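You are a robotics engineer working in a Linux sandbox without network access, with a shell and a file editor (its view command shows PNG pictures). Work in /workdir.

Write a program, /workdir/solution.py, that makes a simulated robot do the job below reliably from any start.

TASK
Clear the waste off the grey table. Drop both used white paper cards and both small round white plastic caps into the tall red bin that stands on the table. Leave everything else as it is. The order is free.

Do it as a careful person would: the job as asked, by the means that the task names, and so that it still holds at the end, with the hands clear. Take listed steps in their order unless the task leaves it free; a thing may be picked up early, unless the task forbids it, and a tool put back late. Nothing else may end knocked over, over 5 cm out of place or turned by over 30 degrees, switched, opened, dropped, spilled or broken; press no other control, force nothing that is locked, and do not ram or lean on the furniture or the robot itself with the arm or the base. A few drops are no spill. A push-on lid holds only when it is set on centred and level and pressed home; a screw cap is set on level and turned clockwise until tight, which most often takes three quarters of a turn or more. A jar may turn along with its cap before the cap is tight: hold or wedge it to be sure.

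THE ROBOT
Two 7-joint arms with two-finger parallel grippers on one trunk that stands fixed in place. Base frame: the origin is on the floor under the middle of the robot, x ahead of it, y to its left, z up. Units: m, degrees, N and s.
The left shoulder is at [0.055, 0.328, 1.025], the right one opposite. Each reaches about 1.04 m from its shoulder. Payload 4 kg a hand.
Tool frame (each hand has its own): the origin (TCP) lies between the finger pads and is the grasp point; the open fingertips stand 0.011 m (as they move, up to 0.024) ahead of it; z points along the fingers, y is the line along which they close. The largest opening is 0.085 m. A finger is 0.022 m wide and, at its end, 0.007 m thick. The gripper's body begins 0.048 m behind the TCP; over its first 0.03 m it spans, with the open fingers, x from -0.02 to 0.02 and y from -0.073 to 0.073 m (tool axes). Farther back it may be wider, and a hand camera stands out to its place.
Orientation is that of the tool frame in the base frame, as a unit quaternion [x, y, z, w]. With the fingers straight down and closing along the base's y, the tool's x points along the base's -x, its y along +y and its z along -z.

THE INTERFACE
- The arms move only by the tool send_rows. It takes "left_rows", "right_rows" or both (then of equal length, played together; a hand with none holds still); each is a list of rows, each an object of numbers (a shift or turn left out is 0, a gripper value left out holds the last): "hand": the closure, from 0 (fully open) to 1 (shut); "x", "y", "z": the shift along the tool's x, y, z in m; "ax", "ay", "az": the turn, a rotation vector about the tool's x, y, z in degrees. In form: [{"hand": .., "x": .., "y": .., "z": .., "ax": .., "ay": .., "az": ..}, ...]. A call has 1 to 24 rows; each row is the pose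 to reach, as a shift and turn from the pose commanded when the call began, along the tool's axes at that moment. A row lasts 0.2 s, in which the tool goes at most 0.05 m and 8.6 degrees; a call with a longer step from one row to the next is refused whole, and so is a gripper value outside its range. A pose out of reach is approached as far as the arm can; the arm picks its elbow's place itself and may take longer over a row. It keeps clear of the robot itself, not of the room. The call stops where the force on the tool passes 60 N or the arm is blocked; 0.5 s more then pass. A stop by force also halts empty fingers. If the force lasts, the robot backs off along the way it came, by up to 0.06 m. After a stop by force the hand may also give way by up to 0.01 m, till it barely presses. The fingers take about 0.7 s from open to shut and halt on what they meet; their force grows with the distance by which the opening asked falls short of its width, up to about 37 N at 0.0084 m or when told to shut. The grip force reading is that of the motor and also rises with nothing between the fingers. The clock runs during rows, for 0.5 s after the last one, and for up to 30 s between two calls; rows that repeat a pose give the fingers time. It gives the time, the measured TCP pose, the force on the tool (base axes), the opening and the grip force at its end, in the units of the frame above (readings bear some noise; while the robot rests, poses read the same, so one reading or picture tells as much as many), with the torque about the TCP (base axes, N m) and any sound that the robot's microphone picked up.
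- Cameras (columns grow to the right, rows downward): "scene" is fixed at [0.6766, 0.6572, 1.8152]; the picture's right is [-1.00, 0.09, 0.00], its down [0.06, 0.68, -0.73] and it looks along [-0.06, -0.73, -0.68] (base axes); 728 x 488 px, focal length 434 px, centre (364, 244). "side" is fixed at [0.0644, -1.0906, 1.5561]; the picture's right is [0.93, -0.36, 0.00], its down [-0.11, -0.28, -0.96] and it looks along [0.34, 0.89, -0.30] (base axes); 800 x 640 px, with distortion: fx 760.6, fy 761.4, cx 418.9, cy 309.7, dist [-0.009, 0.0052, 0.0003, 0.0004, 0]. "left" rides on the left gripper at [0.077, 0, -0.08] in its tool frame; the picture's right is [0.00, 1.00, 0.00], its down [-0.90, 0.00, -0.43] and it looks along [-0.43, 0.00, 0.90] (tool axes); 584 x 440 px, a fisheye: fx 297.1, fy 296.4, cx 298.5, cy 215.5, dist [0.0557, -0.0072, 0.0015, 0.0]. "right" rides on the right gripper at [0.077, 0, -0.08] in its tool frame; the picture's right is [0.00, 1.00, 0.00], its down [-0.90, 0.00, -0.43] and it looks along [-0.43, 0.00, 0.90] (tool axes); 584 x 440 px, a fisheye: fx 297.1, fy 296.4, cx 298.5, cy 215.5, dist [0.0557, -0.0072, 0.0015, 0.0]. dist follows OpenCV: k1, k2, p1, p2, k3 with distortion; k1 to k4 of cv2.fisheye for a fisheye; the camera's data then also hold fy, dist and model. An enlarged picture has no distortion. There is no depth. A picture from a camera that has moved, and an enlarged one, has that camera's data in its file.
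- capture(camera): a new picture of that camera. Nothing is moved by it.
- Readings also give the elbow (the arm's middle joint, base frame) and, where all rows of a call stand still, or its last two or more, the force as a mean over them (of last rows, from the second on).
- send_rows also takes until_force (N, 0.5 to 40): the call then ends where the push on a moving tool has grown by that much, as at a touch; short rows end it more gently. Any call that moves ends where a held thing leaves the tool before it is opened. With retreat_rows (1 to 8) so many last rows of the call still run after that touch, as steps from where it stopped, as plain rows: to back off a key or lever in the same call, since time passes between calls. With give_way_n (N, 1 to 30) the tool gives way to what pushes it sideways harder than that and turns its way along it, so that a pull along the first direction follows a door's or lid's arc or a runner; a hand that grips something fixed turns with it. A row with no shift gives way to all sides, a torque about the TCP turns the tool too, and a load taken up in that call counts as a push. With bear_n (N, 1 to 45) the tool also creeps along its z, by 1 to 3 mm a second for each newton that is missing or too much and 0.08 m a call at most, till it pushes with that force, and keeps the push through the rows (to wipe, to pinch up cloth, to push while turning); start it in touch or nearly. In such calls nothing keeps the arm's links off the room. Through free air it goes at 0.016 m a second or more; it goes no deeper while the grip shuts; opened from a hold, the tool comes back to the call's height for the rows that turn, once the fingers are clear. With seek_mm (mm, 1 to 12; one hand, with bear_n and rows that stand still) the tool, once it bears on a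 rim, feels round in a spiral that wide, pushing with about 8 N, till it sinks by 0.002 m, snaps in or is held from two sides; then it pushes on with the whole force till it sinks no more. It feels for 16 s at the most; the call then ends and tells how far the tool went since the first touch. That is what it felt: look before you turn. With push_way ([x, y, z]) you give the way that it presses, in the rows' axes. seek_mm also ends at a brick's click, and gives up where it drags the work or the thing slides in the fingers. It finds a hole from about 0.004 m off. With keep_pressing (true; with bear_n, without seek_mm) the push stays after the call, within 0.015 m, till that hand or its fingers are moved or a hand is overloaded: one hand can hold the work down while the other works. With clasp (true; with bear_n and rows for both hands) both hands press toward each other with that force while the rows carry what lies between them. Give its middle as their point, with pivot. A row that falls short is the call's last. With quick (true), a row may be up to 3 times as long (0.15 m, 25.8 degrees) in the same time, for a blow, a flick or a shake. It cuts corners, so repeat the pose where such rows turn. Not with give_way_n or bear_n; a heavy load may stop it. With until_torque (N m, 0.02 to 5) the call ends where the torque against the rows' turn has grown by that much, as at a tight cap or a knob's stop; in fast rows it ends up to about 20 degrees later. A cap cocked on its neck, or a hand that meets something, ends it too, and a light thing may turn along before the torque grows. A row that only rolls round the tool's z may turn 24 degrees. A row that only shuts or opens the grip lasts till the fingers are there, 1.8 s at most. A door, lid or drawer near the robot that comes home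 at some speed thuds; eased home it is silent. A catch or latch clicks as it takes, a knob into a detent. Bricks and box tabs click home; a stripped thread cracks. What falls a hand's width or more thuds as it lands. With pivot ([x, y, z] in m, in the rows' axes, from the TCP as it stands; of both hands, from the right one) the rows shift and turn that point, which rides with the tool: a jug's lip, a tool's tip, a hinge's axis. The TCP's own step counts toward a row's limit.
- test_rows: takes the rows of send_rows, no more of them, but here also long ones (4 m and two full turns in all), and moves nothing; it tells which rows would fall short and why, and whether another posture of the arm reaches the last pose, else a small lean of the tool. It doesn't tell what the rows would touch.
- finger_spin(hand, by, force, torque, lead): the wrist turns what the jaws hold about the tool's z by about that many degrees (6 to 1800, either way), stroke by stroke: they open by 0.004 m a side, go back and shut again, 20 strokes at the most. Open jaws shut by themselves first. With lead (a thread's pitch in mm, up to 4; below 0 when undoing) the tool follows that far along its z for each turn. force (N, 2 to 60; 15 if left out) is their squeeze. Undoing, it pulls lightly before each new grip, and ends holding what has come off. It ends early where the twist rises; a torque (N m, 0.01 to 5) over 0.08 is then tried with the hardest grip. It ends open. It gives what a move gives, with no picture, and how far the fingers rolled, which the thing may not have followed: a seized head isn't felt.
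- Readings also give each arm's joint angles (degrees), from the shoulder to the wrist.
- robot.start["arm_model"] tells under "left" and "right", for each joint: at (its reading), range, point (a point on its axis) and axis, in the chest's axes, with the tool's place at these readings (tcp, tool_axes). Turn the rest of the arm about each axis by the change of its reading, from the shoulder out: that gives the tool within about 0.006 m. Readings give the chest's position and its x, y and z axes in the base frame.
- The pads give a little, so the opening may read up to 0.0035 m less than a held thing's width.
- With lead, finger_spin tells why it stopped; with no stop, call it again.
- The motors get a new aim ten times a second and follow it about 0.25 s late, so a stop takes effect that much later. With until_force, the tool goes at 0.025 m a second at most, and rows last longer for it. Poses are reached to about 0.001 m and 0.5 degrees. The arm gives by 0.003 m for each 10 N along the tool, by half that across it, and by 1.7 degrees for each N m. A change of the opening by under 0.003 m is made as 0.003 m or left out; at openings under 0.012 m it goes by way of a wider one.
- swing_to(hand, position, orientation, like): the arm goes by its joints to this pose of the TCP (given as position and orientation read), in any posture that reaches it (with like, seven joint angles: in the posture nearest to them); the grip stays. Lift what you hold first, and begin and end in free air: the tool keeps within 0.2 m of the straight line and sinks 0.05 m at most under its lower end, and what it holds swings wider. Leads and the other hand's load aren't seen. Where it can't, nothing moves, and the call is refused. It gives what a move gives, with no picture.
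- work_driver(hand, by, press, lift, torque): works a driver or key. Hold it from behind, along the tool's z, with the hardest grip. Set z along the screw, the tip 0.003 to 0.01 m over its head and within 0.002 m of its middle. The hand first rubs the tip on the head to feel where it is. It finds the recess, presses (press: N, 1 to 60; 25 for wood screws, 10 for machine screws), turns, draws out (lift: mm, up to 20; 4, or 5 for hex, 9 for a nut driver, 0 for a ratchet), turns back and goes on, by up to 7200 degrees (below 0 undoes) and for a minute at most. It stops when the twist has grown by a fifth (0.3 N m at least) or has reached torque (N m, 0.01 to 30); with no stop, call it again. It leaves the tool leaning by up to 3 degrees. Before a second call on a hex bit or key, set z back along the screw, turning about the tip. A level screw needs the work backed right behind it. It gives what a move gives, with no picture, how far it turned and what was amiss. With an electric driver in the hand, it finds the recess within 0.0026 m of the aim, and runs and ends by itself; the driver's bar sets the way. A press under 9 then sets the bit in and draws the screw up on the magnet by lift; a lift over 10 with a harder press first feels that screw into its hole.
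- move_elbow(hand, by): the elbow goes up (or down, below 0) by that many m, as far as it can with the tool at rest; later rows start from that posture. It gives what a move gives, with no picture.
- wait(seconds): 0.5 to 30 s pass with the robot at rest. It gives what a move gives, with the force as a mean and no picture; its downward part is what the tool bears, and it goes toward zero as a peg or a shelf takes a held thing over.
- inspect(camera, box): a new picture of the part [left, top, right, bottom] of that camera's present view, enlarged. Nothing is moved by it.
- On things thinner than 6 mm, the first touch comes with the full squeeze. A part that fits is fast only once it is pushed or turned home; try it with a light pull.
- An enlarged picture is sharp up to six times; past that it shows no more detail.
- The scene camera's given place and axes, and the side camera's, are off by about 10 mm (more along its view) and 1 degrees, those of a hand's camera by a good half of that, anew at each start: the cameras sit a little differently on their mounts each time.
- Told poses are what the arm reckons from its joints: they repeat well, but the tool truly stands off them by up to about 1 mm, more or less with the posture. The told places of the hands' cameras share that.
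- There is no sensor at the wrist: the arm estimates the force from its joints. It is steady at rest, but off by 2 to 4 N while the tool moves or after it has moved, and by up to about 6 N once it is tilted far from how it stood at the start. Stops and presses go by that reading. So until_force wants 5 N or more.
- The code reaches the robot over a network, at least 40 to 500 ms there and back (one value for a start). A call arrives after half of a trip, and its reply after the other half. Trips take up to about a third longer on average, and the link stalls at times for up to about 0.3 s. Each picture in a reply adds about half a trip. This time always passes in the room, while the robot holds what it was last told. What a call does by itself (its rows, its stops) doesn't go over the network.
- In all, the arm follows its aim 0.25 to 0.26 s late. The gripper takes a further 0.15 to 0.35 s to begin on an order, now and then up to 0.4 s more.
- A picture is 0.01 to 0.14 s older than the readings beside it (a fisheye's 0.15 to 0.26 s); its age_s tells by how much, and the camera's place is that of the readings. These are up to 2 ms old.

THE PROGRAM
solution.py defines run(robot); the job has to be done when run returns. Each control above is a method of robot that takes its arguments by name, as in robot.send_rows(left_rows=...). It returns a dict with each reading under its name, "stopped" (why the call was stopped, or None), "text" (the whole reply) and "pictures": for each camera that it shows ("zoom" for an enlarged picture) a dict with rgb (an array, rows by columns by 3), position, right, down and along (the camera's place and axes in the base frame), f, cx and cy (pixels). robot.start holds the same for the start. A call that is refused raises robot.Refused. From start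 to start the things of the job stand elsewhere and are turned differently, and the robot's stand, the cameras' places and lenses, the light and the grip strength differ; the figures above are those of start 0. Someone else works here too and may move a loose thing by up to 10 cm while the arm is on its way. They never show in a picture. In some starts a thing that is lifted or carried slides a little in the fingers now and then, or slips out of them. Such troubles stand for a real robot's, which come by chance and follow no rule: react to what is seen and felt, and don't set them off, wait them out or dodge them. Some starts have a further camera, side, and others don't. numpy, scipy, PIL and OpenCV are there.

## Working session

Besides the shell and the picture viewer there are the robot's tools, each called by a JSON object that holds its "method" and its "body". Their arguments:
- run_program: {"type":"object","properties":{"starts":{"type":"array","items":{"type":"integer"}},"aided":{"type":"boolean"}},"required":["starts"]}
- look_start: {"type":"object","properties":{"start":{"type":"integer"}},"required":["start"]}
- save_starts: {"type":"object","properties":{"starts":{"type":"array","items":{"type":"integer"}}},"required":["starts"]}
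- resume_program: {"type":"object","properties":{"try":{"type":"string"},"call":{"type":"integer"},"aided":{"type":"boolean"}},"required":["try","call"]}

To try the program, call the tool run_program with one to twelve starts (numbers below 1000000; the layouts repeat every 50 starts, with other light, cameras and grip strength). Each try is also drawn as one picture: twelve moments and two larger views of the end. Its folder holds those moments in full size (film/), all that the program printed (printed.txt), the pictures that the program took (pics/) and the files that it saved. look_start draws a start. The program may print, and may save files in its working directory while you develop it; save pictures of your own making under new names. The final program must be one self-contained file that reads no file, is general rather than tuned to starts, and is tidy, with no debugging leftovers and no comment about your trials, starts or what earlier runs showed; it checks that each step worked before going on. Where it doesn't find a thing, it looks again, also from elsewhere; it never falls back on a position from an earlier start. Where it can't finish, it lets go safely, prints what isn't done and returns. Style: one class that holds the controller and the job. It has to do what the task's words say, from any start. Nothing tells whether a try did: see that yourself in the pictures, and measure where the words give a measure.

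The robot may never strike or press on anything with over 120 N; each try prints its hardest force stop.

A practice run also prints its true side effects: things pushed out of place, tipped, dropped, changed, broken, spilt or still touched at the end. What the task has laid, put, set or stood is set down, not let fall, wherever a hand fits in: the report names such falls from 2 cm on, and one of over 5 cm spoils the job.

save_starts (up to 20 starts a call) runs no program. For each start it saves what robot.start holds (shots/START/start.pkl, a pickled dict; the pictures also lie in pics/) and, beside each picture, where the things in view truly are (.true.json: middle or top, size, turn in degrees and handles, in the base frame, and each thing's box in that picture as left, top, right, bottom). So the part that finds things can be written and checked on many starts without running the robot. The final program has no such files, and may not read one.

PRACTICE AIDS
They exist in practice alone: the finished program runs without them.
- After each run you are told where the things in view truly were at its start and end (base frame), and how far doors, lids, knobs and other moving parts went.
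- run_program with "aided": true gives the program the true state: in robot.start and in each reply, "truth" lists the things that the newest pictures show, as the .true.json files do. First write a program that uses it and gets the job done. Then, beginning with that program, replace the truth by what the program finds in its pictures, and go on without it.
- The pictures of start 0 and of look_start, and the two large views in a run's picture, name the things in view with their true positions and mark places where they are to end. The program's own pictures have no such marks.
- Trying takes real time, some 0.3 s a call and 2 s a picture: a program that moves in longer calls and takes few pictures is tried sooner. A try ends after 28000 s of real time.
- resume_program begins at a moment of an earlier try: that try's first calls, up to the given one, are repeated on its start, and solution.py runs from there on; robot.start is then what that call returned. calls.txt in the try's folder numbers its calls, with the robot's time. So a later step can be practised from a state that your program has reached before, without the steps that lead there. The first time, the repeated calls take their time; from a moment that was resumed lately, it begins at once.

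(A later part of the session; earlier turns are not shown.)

```bash
cd /workdir && cat parts/j_cards.py parts/k_carry.py parts/l_job.py
```

```text
    # ------------------------------------------------------------------ taking a card

    def pinch_poses(self, centre, yaw):
        """Level pinches on the part of a card that juts over the table's edge: paths, axes and areas gripped."""
        angle, aside, side = product(np.radians(np.arange(-66, 67, 12)), np.arange(-0.05, 0.051, 0.01), (1, -1))
        z = heading(angle + self.table_yaw())
        across = np.cross(UP, z)
        inward, along = self.table["axes"].T[:2]
        tips = self.from_table([0, self.on_table(centre)[1], CARD_THICKNESS + 0.001]) + aside[:, None] * along
        tips -= (EDGE_GAP + 0.011 * np.abs(np.sin(angle)))[:, None] * inward
        back, wide = product(np.arange(0.001, 0.028, 0.002), np.arange(-0.01, 0.011, 0.002))
        pad = tips[:, None] - back[:, None] * z[:, None] + wide[:, None] * across[:, None]
        area = 0.002 ** 2 * (self.waste_distance({"kind": "card", "at": centre, "yaw": yaw}, pad) < -0.002).sum(1)
        best = area.reshape(-1, 11, 2)
        best = (np.arange(11)[:, None] == (best - 1e-4 * np.abs(aside).reshape(best.shape)).argmax(1)[:, None]).ravel()
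        keep = best & (area > 0.00012)
        grasp, z = tips[keep] - finger_reach(0.0) * z[keep], z[keep]
        outside = grasp - 0.05 * unit(z + inward)
        path = np.stack([outside + 0.06 * UP, outside] + [grasp + rise * UP for rise in (0, 0.07, 0.16, 0.25)], 1)
        return path, tool_frame(z, across[keep] * side[keep, None]), area[keep]

    def pinch_ways(self, hand, centre, yaw):
        """Ranked ways to pinch a card; those count most from which the arm can rise straight up."""
        path, frames, area = self.pinch_poses(centre, yaw)
        cost = 4 * (1 - np.minimum(area / 0.0005, 1)) ** 2 - 0.3 * frames[:, :, 2] @ self.table["axes"][:, 0]
        ways = []
        for poses, extra in ((6, 0.0), (4, 2.0)):
            if len(path) and len(ways) < 4:
                ways += self.rank(hand, path[:, :poses], np.repeat(frames[:, None], poses, 1), PINCH_OPENING,
                                  [0.008, 0.002, 0.012, 0.015], cost + extra, 24)
        return ways, path, frames, area

    def card_room(self, card, centres, yaws):
        """The least gap round a card that is moved through these places (path, step) on the table."""
        x, y = product(np.linspace(-1, 1, 9) * CARD_HALF[0], np.linspace(-1, 1, 5) * CARD_HALF[1])
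        points = centres[..., None, :] + np.column_stack([x, y, 0 * x]) @ np.swapaxes(turn_about(2, yaws), -1, -2)
        gap = self.thing_distance(points + 0.008 * UP)
        for thing in self.waste():
            if thing is not card:
                gap = np.minimum(gap, self.waste_distance(thing, points))
        return gap.min(-1)

    def drag_goals(self, hand, card):
        """Places at the table's edge where a card can be drawn to and pinched: (cost, centre, turn), best first."""
        u, v, _ = self.on_table(card["at"])
        slant = wrap(card["yaw"] - self.table_yaw(), np.pi)
        aside, turn = product(np.arange(-0.3, 0.301, 0.03), np.radians(np.arange(-60, 61, 15)))
        jut = np.abs(np.column_stack([np.cos(slant + turn), np.sin(slant + turn)])) @ CARD_HALF
        goals = self.from_table(np.column_stack([np.clip(jut - 0.044, 0.016, 0.03), v + aside, 0 * jut + CARD_THICKNESS]))
        shares = np.linspace(0, 1, 13)
        room = self.card_room(card, card["at"] + shares[:, None] * (goals - card["at"])[:, None],
                              card["yaw"] + shares * turn[:, None])
        free = (room >= np.minimum(room[:, :1] - 0.002 + 0.02 * shares, 0.012)).all(1)
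        cost = (6 * np.abs(aside) + 0.9 * np.abs(turn) + 120 * np.maximum(0.062 - jut, 0)
                + 30 * np.maximum(0.03 - room[:, -1], 0))
        found = []
        for i in np.flatnonzero(free)[np.argsort(cost[free])]:
            if len(found) >= 3 and cost[i] > found[2][0] - 0.3 or len(found) >= 8:
                break
            ways = self.pinch_ways(hand, goals[i], card["yaw"] + turn[i])[0]
            if len(ways) >= 4:
                found = sorted(found + [(cost[i] + ways[3][0], goals[i], turn[i])], key=lambda goal: goal[0])
        return found

    def drag_ways(self, hand, card, goal, turn, opening, gap):
        """Ranked ways to draw a card along, both fingertips pressing on its long axis."""
        lean, side, shift = product(np.radians([0, 12, -12, 24, -24, 36, -36]), (1, -1), (-0.012, 0.0, 0.012))
        shares = np.linspace(0, 1, 5)
        long = heading(card["yaw"] + shares * turn)
        across = np.cross(UP, long)
        lean, side, shift = lean[:, None, None], side[:, None, None], shift[:, None, None]
        z = across * np.sin(lean) - UP * np.cos(lean)
        frames = tool_frame(z, side * across)
        touch = card["at"] + shares[:, None] * (goal - card["at"]) + shift * long
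        path = touch - z * finger_reach(opening) + 0.011 * np.abs(np.sin(lean)) * UP + 0.011 * np.sign(lean) * across
        outer = self.on_table(touch[:, -1])[:, 0] - abs(long[-1] @ self.table["axes"][:, 0]) * opening / 2
        cost = (1.5 * np.abs(lean) + 0.4 * (lean * side < 0) + 8 * np.abs(shift)).ravel() + 40 * np.maximum(-outer, 0)
        path = np.concatenate([path[:, :1] + 0.06 * UP, path, path[:, -1:] + 0.06 * UP], 1)
        frames = np.concatenate([frames[:, :1], frames, frames[:, -1:]], 1)
        cost += self.random.uniform(0, 0.1 + 0.3 * card.get("tries", 0), len(cost))
        return self.rank(hand, path, frames, opening, [0.008, -0.005, gap, 0.015], cost, 24), path, frames

    def card_in_place(self, hand, card):
        """Whether the border of a card under the fingers shows where it is thought to be."""
        self.call("wait", seconds=0.5)
        self.add_view(hand, self.call("capture", camera=hand)["pictures"][hand])
        view, (border, normals) = self.views.pop(), card_border(14, 8)
        inner, outer = (card["at"] + (border + s * normals) @ turn_about(2, card["yaw"]).T for s in (-0.004, 0.004))
        (paper, inner_clear), (ground, outer_clear) = (self.look_at(view, "white", points) for points in (inner, outer))
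        clear = inner_clear & outer_clear & (self.on_table(outer)[:, 0] > 0.003)
        print("in place", clear.sum(), np.round(np.sort((paper - ground)[clear])[::3], 2))
        return clear.sum() < 5 or np.mean((paper - ground)[clear] > 0.06) > 0.6

    def drag_card(self, hand, card):
        """Draws a card part way over the table's edge; False if that failed, None if there is no way to."""
        self.avoid(but=card)
        goals, plans = self.drag_goals(hand, card), []
        for opening, gap in ((0.075, 0.012), (0.075, 0.006), (0.04, 0.008)):
            for cost, goal, turn in [] if plans else goals:
                ways, path, frames = self.drag_ways(hand, card, goal, turn, opening, gap)
                if ways:
                    plans.append((cost + ways[0][0], opening, gap, goal, turn, ways, path, frames))
        self.avoid()
        if not plans:
            return None
        _, opening, gap, goal, turn, ways, path, frames = min(plans, key=lambda plan: plan[0])
        self.set_opening(hand, 0.0)
        chosen = self.approach(hand, ways)
        if chosen is None:
            return False
        planned, yaw = card["at"], card["yaw"]
        if (not self.seen_again(hand, card, 0.02) or np.linalg.norm(card["at"] - planned) > gap
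                or abs(wrap(card["yaw"] - yaw, np.pi)) > 0.1):
            return False
        path, frames = path[chosen], frames[chosen]
        start = path[1] + card["at"] - planned
        self.set_opening(hand, opening)
        pressed = (not self.glide(hand, start + 0.008 * UP, frames[1])
                   and self.glide(hand, start - 0.008 * UP, speed=0.01, until_force=5)
                   and abs(self.pose(hand)[0][2] - start[2]) < 0.005 and self.card_in_place(hand, card))
        if pressed:
            end = np.append(path[-2, :2], self.pose(hand)[0][2])
            self.glide(hand, end, frames[-2], speed=0.04, pause=4, bear_n=9, push_way=(-UP @ frames[1]).tolist())
            card.update(at=goal, yaw=yaw + turn)
        above = self.pose(hand)[0] + 0.06 * UP
        if self.glide(hand, above):
            self.glide(hand, above)
        self.set_opening(hand, 0.0)
        return bool(pressed) and self.seen_again(hand, card, 0.04)

    def take_card(self, hand, card):
        """Picks a card up, by way of the table's edge; False if that failed, None if this hand has no way to it."""
        for drags in range(3):
            self.avoid(but=card)
            ways, path, frames, area = self.pinch_ways(hand, card["at"], card["yaw"])
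            self.avoid()
            if ways and area[ways[0][1]] > (0.0003, 0.00018, 0.00012)[drags]:
                break
            dragged = self.drag_card(hand, card) if drags < 2 else False
            if not dragged:
                return dragged
        self.set_opening(hand, PINCH_OPENING)
        chosen = self.approach(hand, ways)
        if chosen is None:
            return False
        (hover, outside, grasp, lifted), frame = path[chosen, :4], frames[chosen]
        if not self.glide(hand, outside, frame) and not self.glide(hand, grasp, frame, speed=0.025, until_force=10):
            if self.set_opening(hand, 0.0) < 0.007 and self.holding(hand):
                x, y = product((-0.042, 0, 0.042), (-0.019, 0.019))
                centres = (card["at"] + np.column_stack([x, y, 0 * x]) @ turn_about(2, card["yaw"]).T - grasp) @ frame
                self.lift(hand, card, [(*centre, 0.029) for centre in centres], lifted, PINCH_OPENING, [outside, hover])
                return True
            self.set_opening(hand, PINCH_OPENING)
        self.glide(hand, outside, frame)
        self.glide(hand, hover, frame)
        return False

    # ------------------------------------------------------------------ carrying to the bin

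    def load_place(self, hand, q):
        """Where the middle of the load is, for rows of joint angles."""
        axes, origins = self.chain(hand, q)
        return origins[:, 7] + axes[:, 7] @ np.mean(self.loads[hand], 0)[:3]

    def fall_risk(self, places):
        """How bad a slip would be at these places: a load should stay above bare table or the bin."""
        below = places - self.on_table(places)[..., 2:] * UP
        risk = 3 * np.clip((0.1 - self.on_table(places)[..., 0]) / 0.1, 0, 2) ** 2
        for centre, _, radii in self.tall_things:
            risk += 2 * np.clip((max(radii) + 0.06 - np.linalg.norm(below - centre, axis=-1)) / 0.04, 0, 1)
        if self.low_things is not None:
            risk += np.clip(1 - self.low_things.query(below, distance_upper_bound=0.06)[0] / 0.06, 0, 1)
        return risk

    def drop_ways(self, hand):
        """Ranked ways to lower the load into the bin's mouth, the fingers closing about level, with their paths."""
        toward = self.bin["foot"] - self.arms[hand]["points"][1]
        toward = np.arctan2(toward[1], toward[0])
        way, pitch, roll, short, rise = product(
            toward + np.radians([-40, -20, 0, 20, 40]), np.radians([15, 27, 40]),
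            np.radians([-35, 0, 35, 145, 180, 215]), (0.0, 0.035, 0.06), (0.0, 0.035))
        z = heading(way) * np.cos(pitch)[:, None] - UP * np.sin(pitch)[:, None]
        frames = tool_frame(z, UP) @ turn_about(2, roll)
        load = self.bin["foot"] + UP * (BIN_HEIGHT + rise[:, None]) - short[:, None] * heading(toward)
        low = load - frames @ np.mean(self.loads[hand], 0)[:3]
        path = np.stack([low + (np.ptp(self.loads[hand], 0)[:3].max() / 2 + 0.075 - rise[:, None]) * UP, low], 1)
        cost = 0.15 * (1 - np.cos(roll)) + 0.3 * np.abs(np.sin(roll)) + 8 * short + 8 * rise - 0.5 * pitch
        need = [0.04, 0.04, 0.022, 0.025]
        return self.rank(hand, path, np.repeat(frames[:, None], 2, 1), 0.06, need, cost), path, frames

    def carry_route(self, hand, ways, care, count=2000):
        """Waypoints that take the load up beside the bin and over to the start of one of the ways, and that way."""
        start, draw = self.joints(hand), self.random.uniform
        costs, goals = np.array([way[0] for way in ways]), np.array([way[2] for way in ways])
        order = np.argsort(costs + 0.6 * np.linalg.norm((goals - start) * JOINT_WEIGHTS, axis=1))
        pick = order[(draw(0, 1, count) ** 3 * len(order)).astype(int)]
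        begin, end = self.load_place(hand, start), self.load_place(hand, goals[pick])
        low = begin + draw((-0.2, -0.2, 0.0), (0.2, 0.2, 0.25), (count, 3)) @ self.table["axes"].T
        high = low + draw(-0.08, 0.08, (count, 3))
        high[:, 2] = end[:, 2] + draw(0, 0.15, count)
        t = np.array([0.12, 0.33, 0.55, 0.76])[:, None, None]
        places = (1 - t) ** 3 * begin + 3 * t * (1 - t) * ((1 - t) * low + t * high) + t ** 3 * end
        q = start + t ** draw(0.5, 2.2, (count, 1)) * (goals[pick] - start)
        q = (q + np.sin(np.pi * t) * self.random.normal(size=(count, 7)) * draw(0, 0.5, (count, 1))).reshape(-1, 7)
        for _ in range(3):
            offset = self.chain(hand, q)[1][:, 7] - self.load_place(hand, q)
            q = self.converge(hand, q, places.reshape(-1, 3) + offset, rounds=2)[0]
        paths = np.stack([np.tile(start, (count, 1)), *q.reshape(-1, count, 7), goals[pick]], 1)
        steps = np.diff(paths, axis=1)
        dense = (paths[:, :-1, None] + steps[:, :, None] * np.array([[0.5], [1.0]])).reshape(count, -1, 7)
        load = self.load_place(hand, dense.reshape(-1, 7)).reshape(count, -1, 3)
        total = (costs[pick] + 0.6 * np.linalg.norm(steps * JOINT_WEIGHTS, axis=2).sum(1)
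                 + 2 * np.linalg.norm(np.diff(load, axis=1), axis=2).sum(1) + 2 * self.fall_risk(load).mean(1))
        good = (self.limit_room(hand, paths[:, 1:]) > 0.07).all(1) & (paths[:, 1:, 3] > 0.2).all(1)
        for batch in np.array_split(np.flatnonzero(good)[np.argsort(total[good])], 15):
            for step in range(dense.shape[1]):
                batch = batch[self.passable(hand, dense[batch, step], start[None], care)]
            for i in batch[:15]:
                if all(self.line_passable(hand, a, b, start[None], care) for a, b in zip(paths[i], paths[i, 1:])):
                    return list(paths[i, 1:]), ways[pick[i]][1]
        return None, None

    def holding(self, hand):
        return self.reading[hand + "_opening"] > 0.001

    def carry(self, hand):
        """Carries the load into the bin's mouth; False if it is lost on the way or there is no way."""
        self.avoid()
        for care in (1.0, 1.0, 0.6, 0.6, 0.6):
            ways, path, frames = self.drop_ways(hand)
            if not ways or not self.holding(hand):
                break
            waypoints, chosen = self.carry_route(hand, ways, care)
            if waypoints is None:
                chosen = self.approach(hand, ways) if care < 1 else None
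            elif not all(self.swing(hand, q) and self.holding(hand) and not self.bin_moved() for q in waypoints):
                chosen = None
            if chosen is not None and self.holding(hand):
                hover, low = path[chosen]
                self.glide(hand, low, frames[chosen], until_force=12)
                if np.linalg.norm(self.pose(hand)[0] - low) < 0.03 and not self.bin_moved():
                    return True
                self.glide(hand, hover, frames[chosen])
        return False

    def bin_load(self, hand):
        """Drops the load into the bin; False if it slipped out before it was above the mouth, or is still held."""
        if self.carry(hand):
            for opening in (0.06, 0.06, 0.085):
                if self.holding(hand):
                    self.set_opening(hand, opening)
                    self.call("wait", seconds=0.7)
                    self.set_opening(hand, 0.0)
            self.glide(hand, self.pose(hand)[0] + 0.06 * UP)
        offset = (self.load_place(hand, self.joints(hand))[0] - self.bin["foot"]) @ turn_about(2, self.bin["yaw"])
        return not self.holding(hand) and np.abs(offset[:2]).max() < BIN_HALF_TOP - 0.05

    def put_back(self, hand):
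        """Sets a load that has no way to the bin down where it was taken; False if there is no way back either."""
        posture, grasp, frame, opening, retreat = self.way_back
        if not any(self.travel(hand, posture) for _ in range(3)):
            return False
        self.glide(hand, grasp, frame, speed=0.025, until_force=8)
        self.set_opening(hand, opening)
        for position in retreat:
            self.glide(hand, position, frame)
        return True

    # ------------------------------------------------------------------ the job

    def use(self, hand):
        """Goes on with this hand, the other one drawn back."""
        if hand != self.hand:
            self.rest(self.hand)
        self.hand = hand

    def next_piece(self):
        """The hand and the piece to go on with, or None: caps before cards, near before far, the right hand first."""
        options = [(hand, thing) for thing in self.waste() for hand in self.arms
                   if thing.get("tries", 0) < MOST_TRIES and hand not in thing.get("barred", ())]
        return min(options, default=None, key=lambda option: (
            option[0] != "right", option[1].get("tries", 0), option[1]["kind"] != "cap", self.on_table(option[1]["at"])[0]))

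    def bin_piece(self, hand, thing):
        """Has one go at a piece; gives the place round which to look for it if that fails."""
        place = thing["at"]
        self.use(hand)
        self.bin_moved()
        taken = (self.take_cap if thing["kind"] == "cap" else self.take_card)(hand, thing)
        if taken is None:
            thing["barred"] = (*thing.get("barred", ()), hand)
        elif not taken:
            thing.update(tries=thing.get("tries", 0) + 1, belief=min(thing["belief"], 0.4))
        elif self.bin_load(hand):
            self.binned[thing["kind"]] += 1
            self.loads[hand] = []
            for other in self.things:
                other["barred"] = ()
        elif not self.holding(hand):
            place, self.loads[hand] = self.load_place(hand, self.joints(hand))[0], []
        elif self.put_back(hand):
            self.loads[hand] = []
            self.things.append(dict(thing, barred=(*thing.get("barred", ()), hand)))
        return place

    def clear_table(self):
        """Bins piece after piece, looks for any that goes missing, and ends with a look over the table."""
        place, sought, checked = self.bin["foot"], False, False
        for _ in range(MOST_ROUNDS):
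            if self.missing() and not sought:
                self.search(self.hand, place, 1, 8)
                sought = bool(self.missing())
            option = self.next_piece()
            if option:
                place, checked = self.bin_piece(*option), False
                if self.loads[self.hand]:
                    return
            elif checked:
                return
            else:
                for hand in ("right", "left") if self.missing() else (self.hand,):
                    if hand == self.hand or self.missing():
                        self.use(hand)
                        self.search(hand, self.bin["foot"] - 0.15 * self.table["axes"][:, 0], 3, 10)
                sought, checked = False if self.next_piece() else True, True

    def do_job(self):
        if not self.first_look():
            print("Not done: the red bin was not found, so nothing was touched.")
            return
        self.rest("left")
        self.survey("right")
        self.feel_table("right")
        self.clear_table()
        if self.loads[self.hand]:
            print("Not done: a piece is still in the hand; no safe way was found to the bin or back to the table.")
            return
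        self.rest(self.hand)
        for kind, count in self.binned.items():
            left = sum(thing["kind"] == kind for thing in self.waste())
            if left:
                print(f"Not done: {left} {kind}(s) still on the table could not be taken.")
            if count + left < PIECES:
                print(f"Not done: {PIECES - count - left} {kind}(s) could not be found on the table.")
        print(f"Dropped into the bin: {self.binned['card']} cards and {self.binned['cap']} caps.")
```

```bash
cd /workdir && cat parts/g_things.py; cat dev_wrap.py dev_run.py dev_all.py dev_v.py dev_edit.py
```

```text
    # ------------------------------------------------------------------ finding the caps

    def find_caps(self, view):
        """The caps in a view: thin bright rings of the size of a cap's rim, at its height."""
        step, pad = 0.0015, 18
        white, grid = self.level_map(view, "white", step, CAP_HEIGHT, 0.02)
        rows, columns = white.shape
        white = np.pad(white, pad, constant_values=np.nan)
        crest = cv2.dilate(white, cv2.getStructuringElement(cv2.MORPH_CROSS, (3, 3)))
        score = np.zeros((rows, columns), np.float32)
        for way in heading(np.arange(20) * np.pi / 10):
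            rim, inner, outer = (layer[i:i + rows, j:j + columns] for layer, radius in
                                 ((crest, CAP_RIM), (white, CAP_RIM - 0.0045), (white, CAP_RIM + 0.006))
                                 for i, j, _ in [np.round(way * radius / step).astype(int) + pad])
            for weight, beside in ((0.65, inner), (0.35, outer)):
                score += weight / 20 * np.nan_to_num(np.clip((rim - beside) / 0.06 - 1, -1, 1))
        caps = []
        for _ in range(6):
            i, j = np.unravel_index(score.argmax(), score.shape)
            if score[i, j] < 0.2:
                break
            cv2.circle(score, (int(j), int(i)), 16, 0, -1)
            caps.append(self.fit_cap(view, grid[i, j]))
        return [cap for cap in caps if cap]

    def fit_cap(self, view, centre):
        """Fits a cap's rim to the bright crest near a guess; None unless the picture bears it out."""
        ways = heading(np.arange(36) * np.pi / 18)
        pixel = 1.4 * np.linalg.norm(on_level(view, project(view, centre)[0] + 0.5, centre[2]) - centre)
        steps, radius = np.linspace(-0.005, 0.005, 41), CAP_RIM
        for reach in (0.003, 0.002):
            white, clear = self.look_at(view, "white", centre + (radius + steps)[:, None, None] * ways)
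            rise = white[8:-4] - 0.75 * white[:-12] - 0.25 * white[12:]
            rise[np.abs(steps[8:-4]) > reach] = -1
            top = rise.argmax(0) + 8
            contrast = white[top, np.arange(36)] - white[:8].min(0)
            good = clear.all(0) & (contrast > 0.06) & (np.abs(steps[top]) < reach - 1e-4)
            if good.sum() < 14:
                return None
            system, weight = np.column_stack([ways[:, :2], np.ones(36)]), good.astype(float)
            for _ in range(5):
                change = np.linalg.lstsq(system * weight[:, None], steps[top] * weight, rcond=None)[0]
                miss = steps[top] - system @ change
                weight = good / np.sqrt(1 + (miss / (0.0002 + 0.25 * pixel)) ** 2)
            centre, radius = centre + [*change[:2], 0], radius + change[2]
        fits, visible = (good & (np.abs(miss) < 0.0004 + 0.3 * pixel)).sum(), clear.all(0).sum()
        inside, rim, around = (np.median(self.look_at(view, "log", centre + r * ways)[0], 0)
                               for r in (0.008, radius, 0.034))
        if (fits < max(18, 0.66 * visible) or abs(radius - CAP_RIM) > 0.001 + 0.9 * pixel or pixel > 0.003
                or (rim - around).mean() < -0.2 or (rim - inside).mean() < 0.04 or np.ptp(inside - around) > 0.18):
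            return None
        return {"kind": "cap", "at": centre - CAP_HEIGHT * UP, "axis": UP, "view": view, "pixel": pixel,
                "middle": (project(view, centre)[0], CAP_HEIGHT), "merit": fits / 36}

    def find_toppled_caps(self, view):
        """The caps in a view that lie on their side or upside down: outlines are tried wherever edges crowd."""
        slope = np.hypot(*(cv2.Sobel(view["white"], cv2.CV_32F, 1 - d, d, scale=0.125) for d in (0, 1)))
        (u, v), along = view["edges"][0].astype(int).T, view["edges"][1]
        distances = []
        for way in heading(np.arange(12) * np.pi / 12)[:, :2]:
            blank, alike = np.ones(slope.shape, np.uint8), (np.abs(along @ way) > 0.94) & (slope[v, u] > 0.012)
            blank[v[alike], u[alike]] = 0
            distances.append(cv2.distanceTransform(blank, cv2.DIST_L2, 3))
        view.update(steep=np.clip(slope / 0.025 - 1, 0, 1), distances=np.vstack(distances))
        steep, grid = self.level_map(view, "steep", 0.002, CAP_RADIUS, 0.0)
        crowd = cv2.GaussianBlur(np.nan_to_num(steep), (0, 0), 8)
        peaks = (crowd == ndimage.maximum_filter(crowd, 13)) & (crowd > 0.04) & np.isfinite(steep)
        places = grid[peaks][np.argsort(-crowd[peaks])]
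        places = places[self.past_tall_things(view["position"], places, -0.005)]
        places = places[cKDTree(np.vstack([self.fixed_points, -UP])).query(places)[0] > 0.01]
        return [cap for cap in (self.fit_toppled_cap(view, place) for place in places[:25]) if cap]

    def cap_match(self, view, middles, axes, slack):
        """How well each cap's visible border lies on edges that run its way, with none just outside it: up to 1."""
        toward = view["position"] - middles
        across = unit(np.cross(axes, toward))[:, None]
        angle = np.radians(np.append(np.arange(0, 360, 15), np.arange(-75, 76, 15)))[:, None]
        end = np.sign((toward * axes).sum(1))[:, None, None] * np.where(np.arange(len(angle)) < 24, 1, -1)[:, None]
        axes = axes[:, None]
        radial = np.cos(angle) * np.cross(across, axes) + np.sin(angle) * across
        points = middles[:, None] + end * axes * CAP_HEIGHT / 2 + np.where(end > 0, CAP_RIM, CAP_RADIUS) * radial
        pixels = project(view, points)[0]
        along = project(view, points + 1e-4 * np.cross(axes, radial))[0] - pixels
        layer = np.round(np.arctan2(along[..., 1], along[..., 0]) * 12 / np.pi)[..., None] % 12 * [0, len(view["free"])]
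        reach = 1.0 + slack * view["f"] / np.linalg.norm(toward[0])
        on, outside = (np.clip(2 - 1.4 * sample(view["distances"], p + layer) / reach, 0, 1)
                       for p in (pixels, project(view, points + 0.009 * radial)[0]))
        clear = sample(view["free"], pixels) > 0
        return (clear * (on - 0.8 * outside)).sum(1) / np.maximum(clear.sum(1), 28)

    def fit_toppled_cap(self, view, place):
        """The cap near a place, however it lies, or None unless the picture bears one out."""
        x, y, yaw = product(*[np.linspace(-0.012, 0.012, 7)] * 2, np.radians(np.arange(-40, 360, 20)))
        tried = np.column_stack([x, y, yaw, (yaw < 0) * np.sign(yaw + 0.5)])
        for slack in (0.002, 0.001, 0.0005):
            upright = tried[:, 3:]
            heights = np.where(upright, CAP_HEIGHT / 2, CAP_RADIUS - 0.002)
            lines = place + tried[:, :3] * [1, 1, 0] - view["position"]
            middles = view["position"] + lines * (self.table["origin"][2] + heights - view["position"][2]) / lines[:, 2:]
            axes = np.where(upright, upright * UP, unit(heading(tried[:, 2]) - 0.16 * UP))
            match = self.cap_match(view, middles, axes, slack)
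            if match.max() < 0.3:
                return None
            best = np.argsort(-match)[:6]
            tried = np.repeat(tried[best], 50, 0) + self.random.normal(size=(300, 4)) * slack * [0.8, 0.8, 60, 0]
        middle, axis, height, match = middles[best[0]], axes[best[0]], heights[best[0], 0], match[best[0]]
        if match < 0.63:
            return None
        return {"kind": "cap", "at": middle - height * UP, "axis": axis, "view": view,
                "pixel": np.linalg.norm(middle - view["position"]) / view["f"],
                "middle": (project(view, middle)[0], height), "merit": np.interp(match, (0.63, 0.85), (0.25, 0.6))}

    # ------------------------------------------------------------------ finding what else stands on the table

    def circle_votes(self, views, grid, radius, height):
        """For each place of the grid, how much edge the views show on a level circle above it."""
        corner, step = self.on_table(grid[0, 0]), np.linalg.norm(grid[1, 0] - grid[0, 0])
        sectors = np.zeros((12,) + grid.shape[:2], np.float32)
        for view in views:
            places, along, lengths = self.edges_on_level(view, self.table["origin"][2] + height)
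            votes = np.zeros_like(sectors)
            for inward in (np.cross(UP, along), np.cross(along, UP)):
                i, j = np.round((self.on_table(places + radius * inward) - corner)[:, :2].T / step).astype(int)
                k = np.floor(np.arctan2(inward[:, 1], inward[:, 0]) * 6 / np.pi).astype(int) % 12
                inside = (i >= 0) & (i < grid.shape[0]) & (j >= 0) & (j < grid.shape[1])
                np.add.at(votes, (k[inside], i[inside], j[inside]), np.minimum(lengths[inside], 0.003))
            sectors += np.clip(9 * ndimage.uniform_filter(votes, (1, 3, 3)) / (0.25 * radius), 0, 1)
        return ndimage.gaussian_filter(np.sqrt(sectors).mean(0) ** 2, 1)

    def find_bottle(self, views):
        """The foot of the bottle, a round body under a red top, or None."""
        grid = self.table_grid(0.003)
        top, red_votes = grid + UP * (BOTTLE_HEIGHT - 0.006), np.zeros(grid.shape[:2])
        for view in views:
            red, clear = self.look_at(view, "red", top)
            disc, wide = (cv2.blur(red.astype(np.float32), (size, size)) for size in (9, 23))
            red_votes += clear * (1.3 * (disc - wide) - 0.5 * (1 - disc))
        body = sum(self.circle_votes(views, grid, BOTTLE_RADIUS, height) for height in (0.003, 0.125))
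        total = (red_votes + np.minimum(body, 3 * red_votes)) * (self.bin_distance(top) > 0.025)
        best = np.unravel_index(total.argmax(), total.shape)
        return grid[best] if total.max() > 1.5 else None

    def find_jug(self, views):
        """The foot of the clear jug, where the circles of its rim and its bottom gather most edge, or None."""
        grid = self.table_grid(0.003)
        total = self.circle_votes(views, grid, JUG_RADIUS, JUG_HEIGHT) + self.circle_votes(views, grid, JUG_FOOT, 0.002)
        total *= self.bin_distance(grid + 0.05 * UP) > JUG_FOOT
        best = np.unravel_index(total.argmax(), total.shape)
        return grid[best] if total.max() > 1.5 else None

    def find_handle(self, views, foot):
        """The directions in which the jug's handle may stand out."""
        ways = heading(np.arange(72) * np.pi / 36)
        bar = np.array([(0.075, 0.125), (0.088, 0.12)] + [(JUG_HANDLE, z) for z in (0.1, 0.08, 0.06, 0.045)])
        points = foot + bar[:, :1, None] * ways + bar[:, 1:, None] * UP
        hits, looks = np.zeros(points.shape[:2]), np.zeros(points.shape[:2])
        for view in views:
            near, clear = self.look_at(view, "off edge", points)
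            reach = 0.009 * view["f"] / np.linalg.norm(points - view["position"], axis=-1)
            for share in (0.0, 0.5, 1.0):
                passing = on_level(view, project(view, points)[0], foot[2] + share * JUG_HEIGHT)
                clear &= np.linalg.norm((passing - foot)[..., :2], axis=-1) > JUG_FOOT + 0.012 * share + 0.01
            hits, looks = hits + clear * (near < reach), looks + clear
        share = ndimage.uniform_filter1d((hits.sum(0) + 1.5) / (looks.sum(0) + 3), 3, mode="wrap")
        return ways[share > min(share.max() - 0.06, 0.8)]

    def find_clutter(self, views):
        """Points on the low things that stand on the table besides the waste, and above what is still unseen."""
        grid = np.stack([self.table_grid(0.005, height) for height in (0.008, 0.025, 0.042, 0.059, 0.076)])
        hits, looks = np.zeros(grid.shape[:-1]), np.zeros(grid.shape[:-1])
        other = self.bin_distance(grid[0]) > 0.025
        for centre, _, radii in self.tall_things:
            other &= np.linalg.norm((grid[0] - centre)[..., :2], axis=-1) > max(radii) + 0.018
        for view in views:
            white, clear = self.look_at(view, "white", grid)
            if clear[0].any():
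                pixels = project(view, grid)[0]
                steep, sunk = (sample(cv2.morphologyEx(view["white"], kind, np.ones((size, size), np.uint8)), pixels)
                               for kind, size in ((cv2.MORPH_GRADIENT, 5), (cv2.MORPH_BLACKHAT, 45)))
                dark = white < np.median(white[0][clear[0]]) - 0.25
                hits, looks = hits + clear * ((steep > 0.35) | dark & (sunk > 0.6)), looks + clear
            for seen in (seen for seen in view["seen"] if seen["merit"] > 0.35):
                other &= self.waste_distance(seen, grid[0]) > 0.012
        solid = (hits >= 2) & (hits > 0.78 * looks)
        solid[0] = ndimage.binary_opening(solid[0] & other & (self.on_table(grid[0])[..., 0] > 0.02), np.ones((2, 2)))
        for level in range(1, len(solid)):
            solid[level] &= ndimage.binary_dilation(solid[level - 1])
        unseen = ndimage.binary_opening(other & (looks[0] < 2), np.ones((7, 7)))
        return np.vstack([grid[solid], grid[2::2, ::3, ::3][:, unseen[::3, ::3]].reshape(-1, 3)])

    @staticmethod
    def waste_distance(thing, points):
        """Level distance from points to a card or a cap."""
        if thing["kind"] == "cap":
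            return np.linalg.norm((points - thing["at"])[..., :2], axis=-1) - CAP_RADIUS
        return box_distance(((points - thing["at"]) @ turn_about(2, thing["yaw"]))[..., :2], -CARD_HALF, CARD_HALF)

    def map_obstacles(self):
        """Works out from all the close views where the things stand that have to be left alone."""
        views = [v for v in self.views if v["tool"] is not None]
        bottle, jug = self.find_bottle(views), self.find_jug(views)
        self.tall_things = [(foot, *shape) for foot, shape in ((bottle, BOTTLE_SHAPE), (jug, JUG_SHAPE)) if foot is not None]
        points = []
        if jug is not None:
            ways = self.find_handle(views, jug)
            bars = [(JUG_HANDLE + 0.003, z) for z in np.arange(0.035, 0.13, 0.015)] + [(0.075, 0.127), (-0.07, 0.142)]
            points = [jug + out * ways + z * UP for out, z in bars]
        self.fixed_points = np.vstack(points + [self.find_clutter(views)])
        self.avoid()
        return bottle is not None and jug is not None

    def avoid(self, but=None):
        """Makes the planner keep clear of the low things and of the waste, except for one piece."""
        points = [self.fixed_points]
        for thing in self.waste():
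            if thing is not but and thing["kind"] == "cap":
                top = CAP_HEIGHT if abs(thing["axis"][2]) > 0.5 else 2 * CAP_RADIUS
                points.append(thing["at"] + CAP_RIM * heading(np.arange(12) * np.pi / 6) + (top - 0.005) * UP)
            elif thing is not but:
                points.append(thing["at"] + card_border(8, 5)[0] @ turn_about(2, thing["yaw"]).T - 0.012 * UP)
        points = np.vstack(points)
        self.low_things = cKDTree(points) if len(points) else None

# ---- development wrapper: logs calls, keeps pictures
import pickle as _pk, time as _time
_LINES=[]
def _say(line,loud=False):
    _LINES.append(line)
    if loud: _print(line[:200])
_print=print
def print(*a):
    line=' '.join(map(str,a))
    _LINES.append(line)
    if line[:3] in('Not','Dro'): _print(line)
class _Log:
    def __init__(s,robot):
        s.r=robot; s.start=robot.start; s.Refused=robot.Refused; s.calls=[]
    def __getattr__(s,name):
        def f(**kw):
            try: rep=getattr(s.r,name)(**kw)
            except s.Refused as e:
                _say('  [%d %s] REFUSED %s'%(len(s.calls)+1,name,str(e)[:100]),True); s.calls.append((name,kw,'refused:'+str(e))); raise
            s.calls.append((name,kw,rep))
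            h=kw.get('hand') or ('left' if 'left_rows' in kw else 'right')
            if h+'_position' in rep:
                stop=rep.get('stopped') or ''; op=rep[h+'_opening']
                loud=bool(rep.get('heard')) and not 0.05<op<0.065 or bool(stop) and 'as much as was asked' not in stop and not('left the tool' in stop and op>0.035 and rep[h+'_position'][2]<0.93)
                _say('  [%d %s] t=%.0f p=%s F=%s op=%.4f %s %s'%(len(s.calls),name,rep['time'],np.round(rep[h+'_position'],3).tolist(),rep[h+'_contact_force'],op,rep.get('heard') or '',stop[:90]),loud)
            return rep
        return f
    def save(s): _pk.dump((s.start,s.calls),open('calls.pkl','wb')); open('trace.txt','w').write('\n'.join(_LINES)+'\n')
def _trace(cls,names):
    for n in names:
        def wrapit(f,n=n):
            def g(self,*a,**k):
                t=_time.process_time(); r=f(self,*a,**k)
                d=[np.round(x['at'][:2],3).tolist() for x in a if isinstance(x,dict) and 'at' in x]
                extra=''; things=[(x['kind'],x['at'][:2].round(3).tolist(),round(float(x['belief']),1)) for x in self.things]
                if n=='search': extra=str(things)
                if n in('survey','feel_table'):
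                    extra='z=%.4f yaw=%.2f u0=%.4f bin=%s %.1f tall=%s mount=%s\n     things=%s'%(self.table['origin'][2],np.degrees(self.table_yaw()),self.table['origin']@self.table['axes'][:,0],self.bin['foot'][:2].round(3),np.degrees(self.bin['yaw']),[c[0][:2].round(3).tolist() for c in self.tall_things],self.mounts['right'].round(4),things)
                _say('%s call=%d t=%.0f cpu=%.1f %s -> %s %s'%(n,len(self.robot.calls),self.reading['time'],_time.process_time()-t,d or '',r,extra),n=='search' or n in('take_cap','take_card','bin_load') and not r)
                return r
            return g
        setattr(cls,n,wrapit(getattr(cls,n)))
_trace(TableClearer,[n for n in 'survey feel_table take_cap take_card drag_card seen_again bin_load search rest'.split() if hasattr(TableClearer,n)])
def run(robot):
    robot=_Log(robot)
    try: TableClearer(robot).do_job()
    finally: robot.save()
from dev_montage import *
import types,time,glob
np.set_printoptions(precision=4,suppress=True,linewidth=170)
exec(''.join(open(f).read() for f in sorted(glob.glob('/workdir/parts/*.py'))))
def begin(s,cams=None):
    st,th=load(s);T=TableClearer(types.SimpleNamespace(start=st))
    for c,p in st['pictures'].items():
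        if cams is None or c in cams: T.add_view(c,p)
    return T,th
def get(th,n): return [t for t in th if t['name']==n]
def true_table(th):
    b=get(th,'bottle cap')
    if not b: return np.radians(-45),0.5,-0.80
    yaw=np.radians(b[0]['yaw']+90);bc=np.array(b[0]['centre'])@turn_about(2,yaw)
    return yaw,bc[0]-0.32,bc[1]-0.50
def replay(folder,upto=None):
    """controller with all views of a recorded run"""
    st,calls=pickle.load(open(folder+'/calls.pkl','rb'))
    T=TableClearer(types.SimpleNamespace(start=st))
    th={}
    for t in st.get('truth',[]): th[(t['name'],tuple(t['centre']))]=t
    T.first_look()
    for n,kw,r in calls[:upto]:
        if isinstance(r,str): continue
        T.reading.update(r)
        if n=='capture':
            T.add_view(kw['camera'],r['pictures'][kw['camera']])
            for t in r.get('truth',[]): th[(t['name'],tuple(t['centre']))]=t
    return T,list(th.values())
def shot(v,gain=True):
    im=v['rgb'][:,:,::-1].astype(float)
    if gain: im=im*min(2.0,120/np.median(im))
    return np.ascontiguousarray(np.clip(im,0,255).astype(np.uint8))
def cached(folder):
    """replayed controller with refitted room, kept on disk"""
    import os
    f=folder+'/T.pkl'
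    if not os.path.exists(f):
        T,th=replay(folder); T.update_room(); T.update_room()
        d=dict(T.__dict__); d['robot']=types.SimpleNamespace(start=T.robot.start); pickle.dump((d,th),open(f,'wb'))
    d,th=pickle.load(open(f,'rb')); T=TableClearer(d['robot']); T.__dict__.update(d)
    return T,th
def world(s):
    """controller with a true world"""
    st,th=load(s);T=TableClearer(types.SimpleNamespace(start=st)); yaw,e,r=true_table(th); A=turn_about(2,yaw)
    T.table={'axes':A,'origin':A@np.array([e,0,0.84]),'ends':np.array([r,r+1.2])}
    bn=get(th,'scrap bin')[0];T.bin={'foot':np.array(bn['centre'][:2]+[0.84]),'yaw':np.radians(bn['yaw'])}
    bottle=T.from_table([0.32,r+0.5,0]); way=heading(yaw+np.radians(20)); jug=T.from_table([0.15,r+0.37,0])-0.012*way
    T.tall_things=[(bottle,*BOTTLE_SHAPE),(jug,*JUG_SHAPE)]
    ways=heading(yaw+np.radians([10,15,20,25,30]))
    pts=[jug+o*ways+z*UP for o,z in [(JUG_HANDLE+0.003,z) for z in np.arange(0.035,0.13,0.015)]+[(0.075,0.127),(-0.07,0.142)]]
    for t in get(th,'rubber stamp')+get(th,'ink pad'):
        x,y,z=product(*[np.linspace(-.5,.5,7)*k for k in t['size']]); pts.append(np.array(t['centre'])+np.column_stack([x,y,z])@turn_about(2,np.radians(t['yaw'])).T)
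    T.fixed_points=np.vstack(pts); T.surveyed=True
    T.things=[{'kind':k,'axis':UP,'at':np.array(t['centre'][:2]+[0.84+(k=='card')*.0015]),'yaw':np.radians(t['yaw']),'belief':2} for t in th for k in('cap','card') if t['name'] in('blanking '+k,'route '+k)]
    T.avoid()
    T.reading['left_joint angles']=REST
    return T,th
REST=[-135.3,-16.7,-45.2,95.5,-11.8,96.1,-90.1]
class Stop(Exception): pass
class Tape:
    """plays a recorded run's replies back, whatever is asked"""
    class Refused(Exception): pass
    def __init__(s,folder,upto):
        s.start,s.calls=pickle.load(open(folder+'/calls.pkl','rb')); s.i=0; s.upto=upto
    def __getattr__(s,name):
        def f(**kw):
            if s.i>=min(s.upto,len(s.calls)): raise Stop()
            n,k,r=s.calls[s.i]; s.i+=1
            if n!=name: raise Stop('diverged at %d: %s vs %s'%(s.i,n,name))
            if isinstance(r,str): raise Tape.Refused(r)
            return r
        return f
def rerun(folder,upto):
    """the run's own controller as it was just before call upto+1, moved into the present class"""
    ns={}; src=open(folder+'/solution.py').read().split('# ---- development wrapper')[0]; exec(src,ns)
    O=ns['TableClearer'](Tape(folder,upto))
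    try: O.do_job()
    except Stop as e:
        if e.args: print(e)
    T=TableClearer(types.SimpleNamespace(start=O.robot.start)); T.__dict__.update({k:v for k,v in O.__dict__.items() if k!='robot'})
    return T
def plot(T,extra=()):
    """top view of the obstacle map"""
    im=np.full((700,1400,3),255,np.uint8); px=lambda p:[(int(700-1000*(q[1]-np.mean(T.table['ends']))),int(650-1000*q[0])) for q in T.on_table(np.reshape(p,(-1,3)))]
    a,b=px(T.from_table([[0,T.table['ends'][0],0],[0.6,T.table['ends'][1],0]])); cv2.rectangle(im,a,b,(0,0,0))
    for p,z in zip(px(T.fixed_points),T.fixed_points[:,2]): cv2.circle(im,p,2,(int(np.clip(255-3000*(z-0.84),0,255)),0,int(np.clip(3000*(z-0.84),0,255))),-1)
    for c,h,r in T.tall_things: cv2.circle(im,px(c)[0],int(1000*max(r)),(0,150,0),2)
    for h in (0.15,0.122): cv2.polylines(im,[np.array(px(T.bin['foot']+np.array([[h,h,0],[h,-h,0],[-h,-h,0],[-h,h,0]])@turn_about(2,T.bin['yaw']).T))],True,(0,0,255),2)
    for t in T.things:
        if t['kind']=='cap': cv2.circle(im,px(t['at'])[0],22,(200,100,0),2)
        else: cv2.polylines(im,[np.array(px(t['at']+np.array([[1,1,0],[1,-1,0],[-1,-1,0],[-1,1,0]])*[*CARD_HALF,0]@turn_about(2,t['yaw']).T))],True,(200,100,0),2)
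    cv2.imwrite('viz/a.png',cv2.resize(im,None,fx=0.75,fy=0.75,interpolation=cv2.INTER_AREA))
# montage of the captures at the given call numbers (or all)
from dev_all import *
import sys
st,calls=pickle.load(open(sys.argv[1]+'/calls.pkl','rb'))
ims=[]; want=[int(i) for i in sys.argv[2:]]
for k,(n,kw,r) in enumerate(calls):
    if n=='capture' and not isinstance(r,str) and (not want or k+1 in want):
        im=shot(r['pictures'][kw['camera']]); cv2.putText(im,'%d'%(k+1),(5,25),0,0.8,(0,255,255),2); ims.append(im)
n=len(ims); cols=3 if n<=9 else (4 if n<=16 else 6); w=min(500,1600//cols)
cv2.imwrite('viz/a.png',montage(ims,cols,w,w*440//584))
def edit(name,*pairs):
    p='/workdir/parts/'+name.replace('.py','')+'.py'; s=open(p).read()
    for a,b in pairs:
        assert s.count(a)==1,(name,a,s.count(a))
        s=s.replace(a,b)
    open(p,'w').write(s)
def swap(name,start,end,new):
    """replace from the line holding start up to (not including) end"""
    p='/workdir/parts/'+name.replace('.py','')+'.py'; s=open(p).read()
    assert s.count(start)==1,(name,start,s.count(start))
    i=s.index(start); j=s.index(end,i) if end else len(s)
    open(p,'w').write(s[:i]+new+s[j:])
```

```bash
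cd /workdir && sed -n '60,100p' runs/010_start1/trace.txt | cut -c1-190; python dev_v.py runs/010_start1 85 88 153 156
```

```text
  [59 send_rows] t=129 p=[0.541, -0.148, 0.868] F=[1.7, 3.0, -0.3] op=0.0664  
  [60 send_rows] t=131 p=[0.541, -0.148, 0.868] F=[1.8, 3.0, -0.3] op=0.0372  
  [61 send_rows] t=133 p=[0.535, -0.15, 0.953] F=[1.8, 2.5, -0.1] op=0.0372  
take_cap call=61 t=133 cpu=3.1 [[0.543, -0.148]] -> True 
  [62 swing_to] t=135 p=[0.566, -0.194, 1.019] F=[0.6, 1.4, 0.5] op=0.0372  
bin [-0.  0. -0.] 0.0 0.96 104
  [64 swing_to] t=136 p=[0.607, -0.241, 1.154] F=[0.7, 2.3, -1.2] op=0.0372  
bin [ 0.  0. -0.] -0.0 0.96 105
  [66 swing_to] t=139 p=[0.641, -0.235, 1.286] F=[0.0, 1.9, 0.4] op=0.0372  
bin [-0.001 -0.001  0.   ] 0.0 0.96 90
  [68 swing_to] t=143 p=[0.68, -0.168, 1.362] F=[2.3, 1.5, 0.8] op=0.0372  
bin [ 0. -0. -0.] 0.0 0.96 89
  [70 swing_to] t=148 p=[0.746, -0.002, 1.342] F=[-0.3, 2.1, -0.1] op=0.0372  
bin [-0. -0.  0.] 0.0 0.96 84
  [72 send_rows] t=151 p=[0.747, -0.002, 1.301] F=[4.0, 1.1, 0.1] op=0.0372  
bin [-0. -0. -0.] 0.0 0.97 87
  [74 send_rows] t=153 p=[0.747, -0.003, 1.302] F=[4.0, 0.9, 0.4] op=0.0600 thud 
  [75 wait] t=154 p=[0.747, -0.003, 1.302] F=[4.0, 0.9, 0.4] op=0.0600  
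  [76 send_rows] t=156 p=[0.747, -0.003, 1.302] F=[3.9, 0.9, 0.4] op=0.0000  
  [77 send_rows] t=157 p=[0.747, -0.003, 1.361] F=[3.3, 3.1, 0.2] op=0.0000  
bin_load call=77 t=157 cpu=2.7  -> True 
bin [-0. -0.  0.] 0.0 0.95 86
  [79 send_rows] t=159 p=[0.747, -0.003, 1.361] F=[3.4, 2.9, 0.2] op=0.0160  
  [80 swing_to] t=162 p=[0.45, -0.097, 1.67] F=[1.8, 3.2, 0.8] op=0.0160  
  [81 swing_to] t=164 p=[0.54, -0.312, 1.588] F=[4.0, 3.7, -0.8] op=0.0160  
  [82 swing_to] t=166 p=[0.756, -0.387, 1.326] F=[2.0, 3.4, 0.3] op=0.0160  
  [83 swing_to] t=168 p=[0.834, -0.293, 0.949] F=[2.1, 3.7, 1.7] op=0.0160  
  [84 wait] t=170 p=[0.834, -0.293, 0.949] F=[2.1, 3.6, 2.0] op=0.0160  
seen_again call=85 t=170 cpu=0.3 [[0.853, -0.232]] -> True 
  [86 send_rows] t=171 p=[0.84, -0.276, 0.908] F=[2.5, 1.4, 1.4] op=0.0160  
  [87 wait] t=172 p=[0.84, -0.277, 0.908] F=[2.5, 1.6, 1.8] op=0.0160  
seen_again call=88 t=172 cpu=0.2 [[0.853, -0.232]] -> True 
  [89 send_rows] t=175 p=[0.845, -0.261, 0.872] F=[2.3, 1.2, -1.0] op=0.0160  
  [90 send_rows] t=177 p=[0.846, -0.261, 0.872] F=[2.5, 4.9, -2.2] op=0.0000  
  [91 send_rows] t=178 p=[0.846, -0.261, 0.872] F=[2.4, 4.9, -2.3] op=0.0160  
  [92 send_rows] t=180 p=[0.833, -0.294, 0.949] F=[2.0, 1.5, 1.3] op=0.0160  
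take_cap call=92 t=180 cpu=0.9 [[0.853, -0.232]] -> False 
  [93 send_rows] t=181 p=[0.833, -0.294, 0.949] F=[1.9, 1.5, 1.1] op=0.0000  
  [94 swing_to] t=186 p=[0.772, -0.396, 1.125] F=[2.1, 1.6, -0.4] op=0.0000  
  [95 wait] t=187 p=[0.772, -0.396, 1.125] F=[2.1, 1.6, -0.4] op=0.0000  
search call=96 t=187 cpu=2.6  -> None [('card', [0.531, -0.009], 2.0), ('card', [0.496, 0.156], 2.0), ('card', [0.612, 0.484], 0.1), ('cap', [0.853, -0.232], 1.3)]
```

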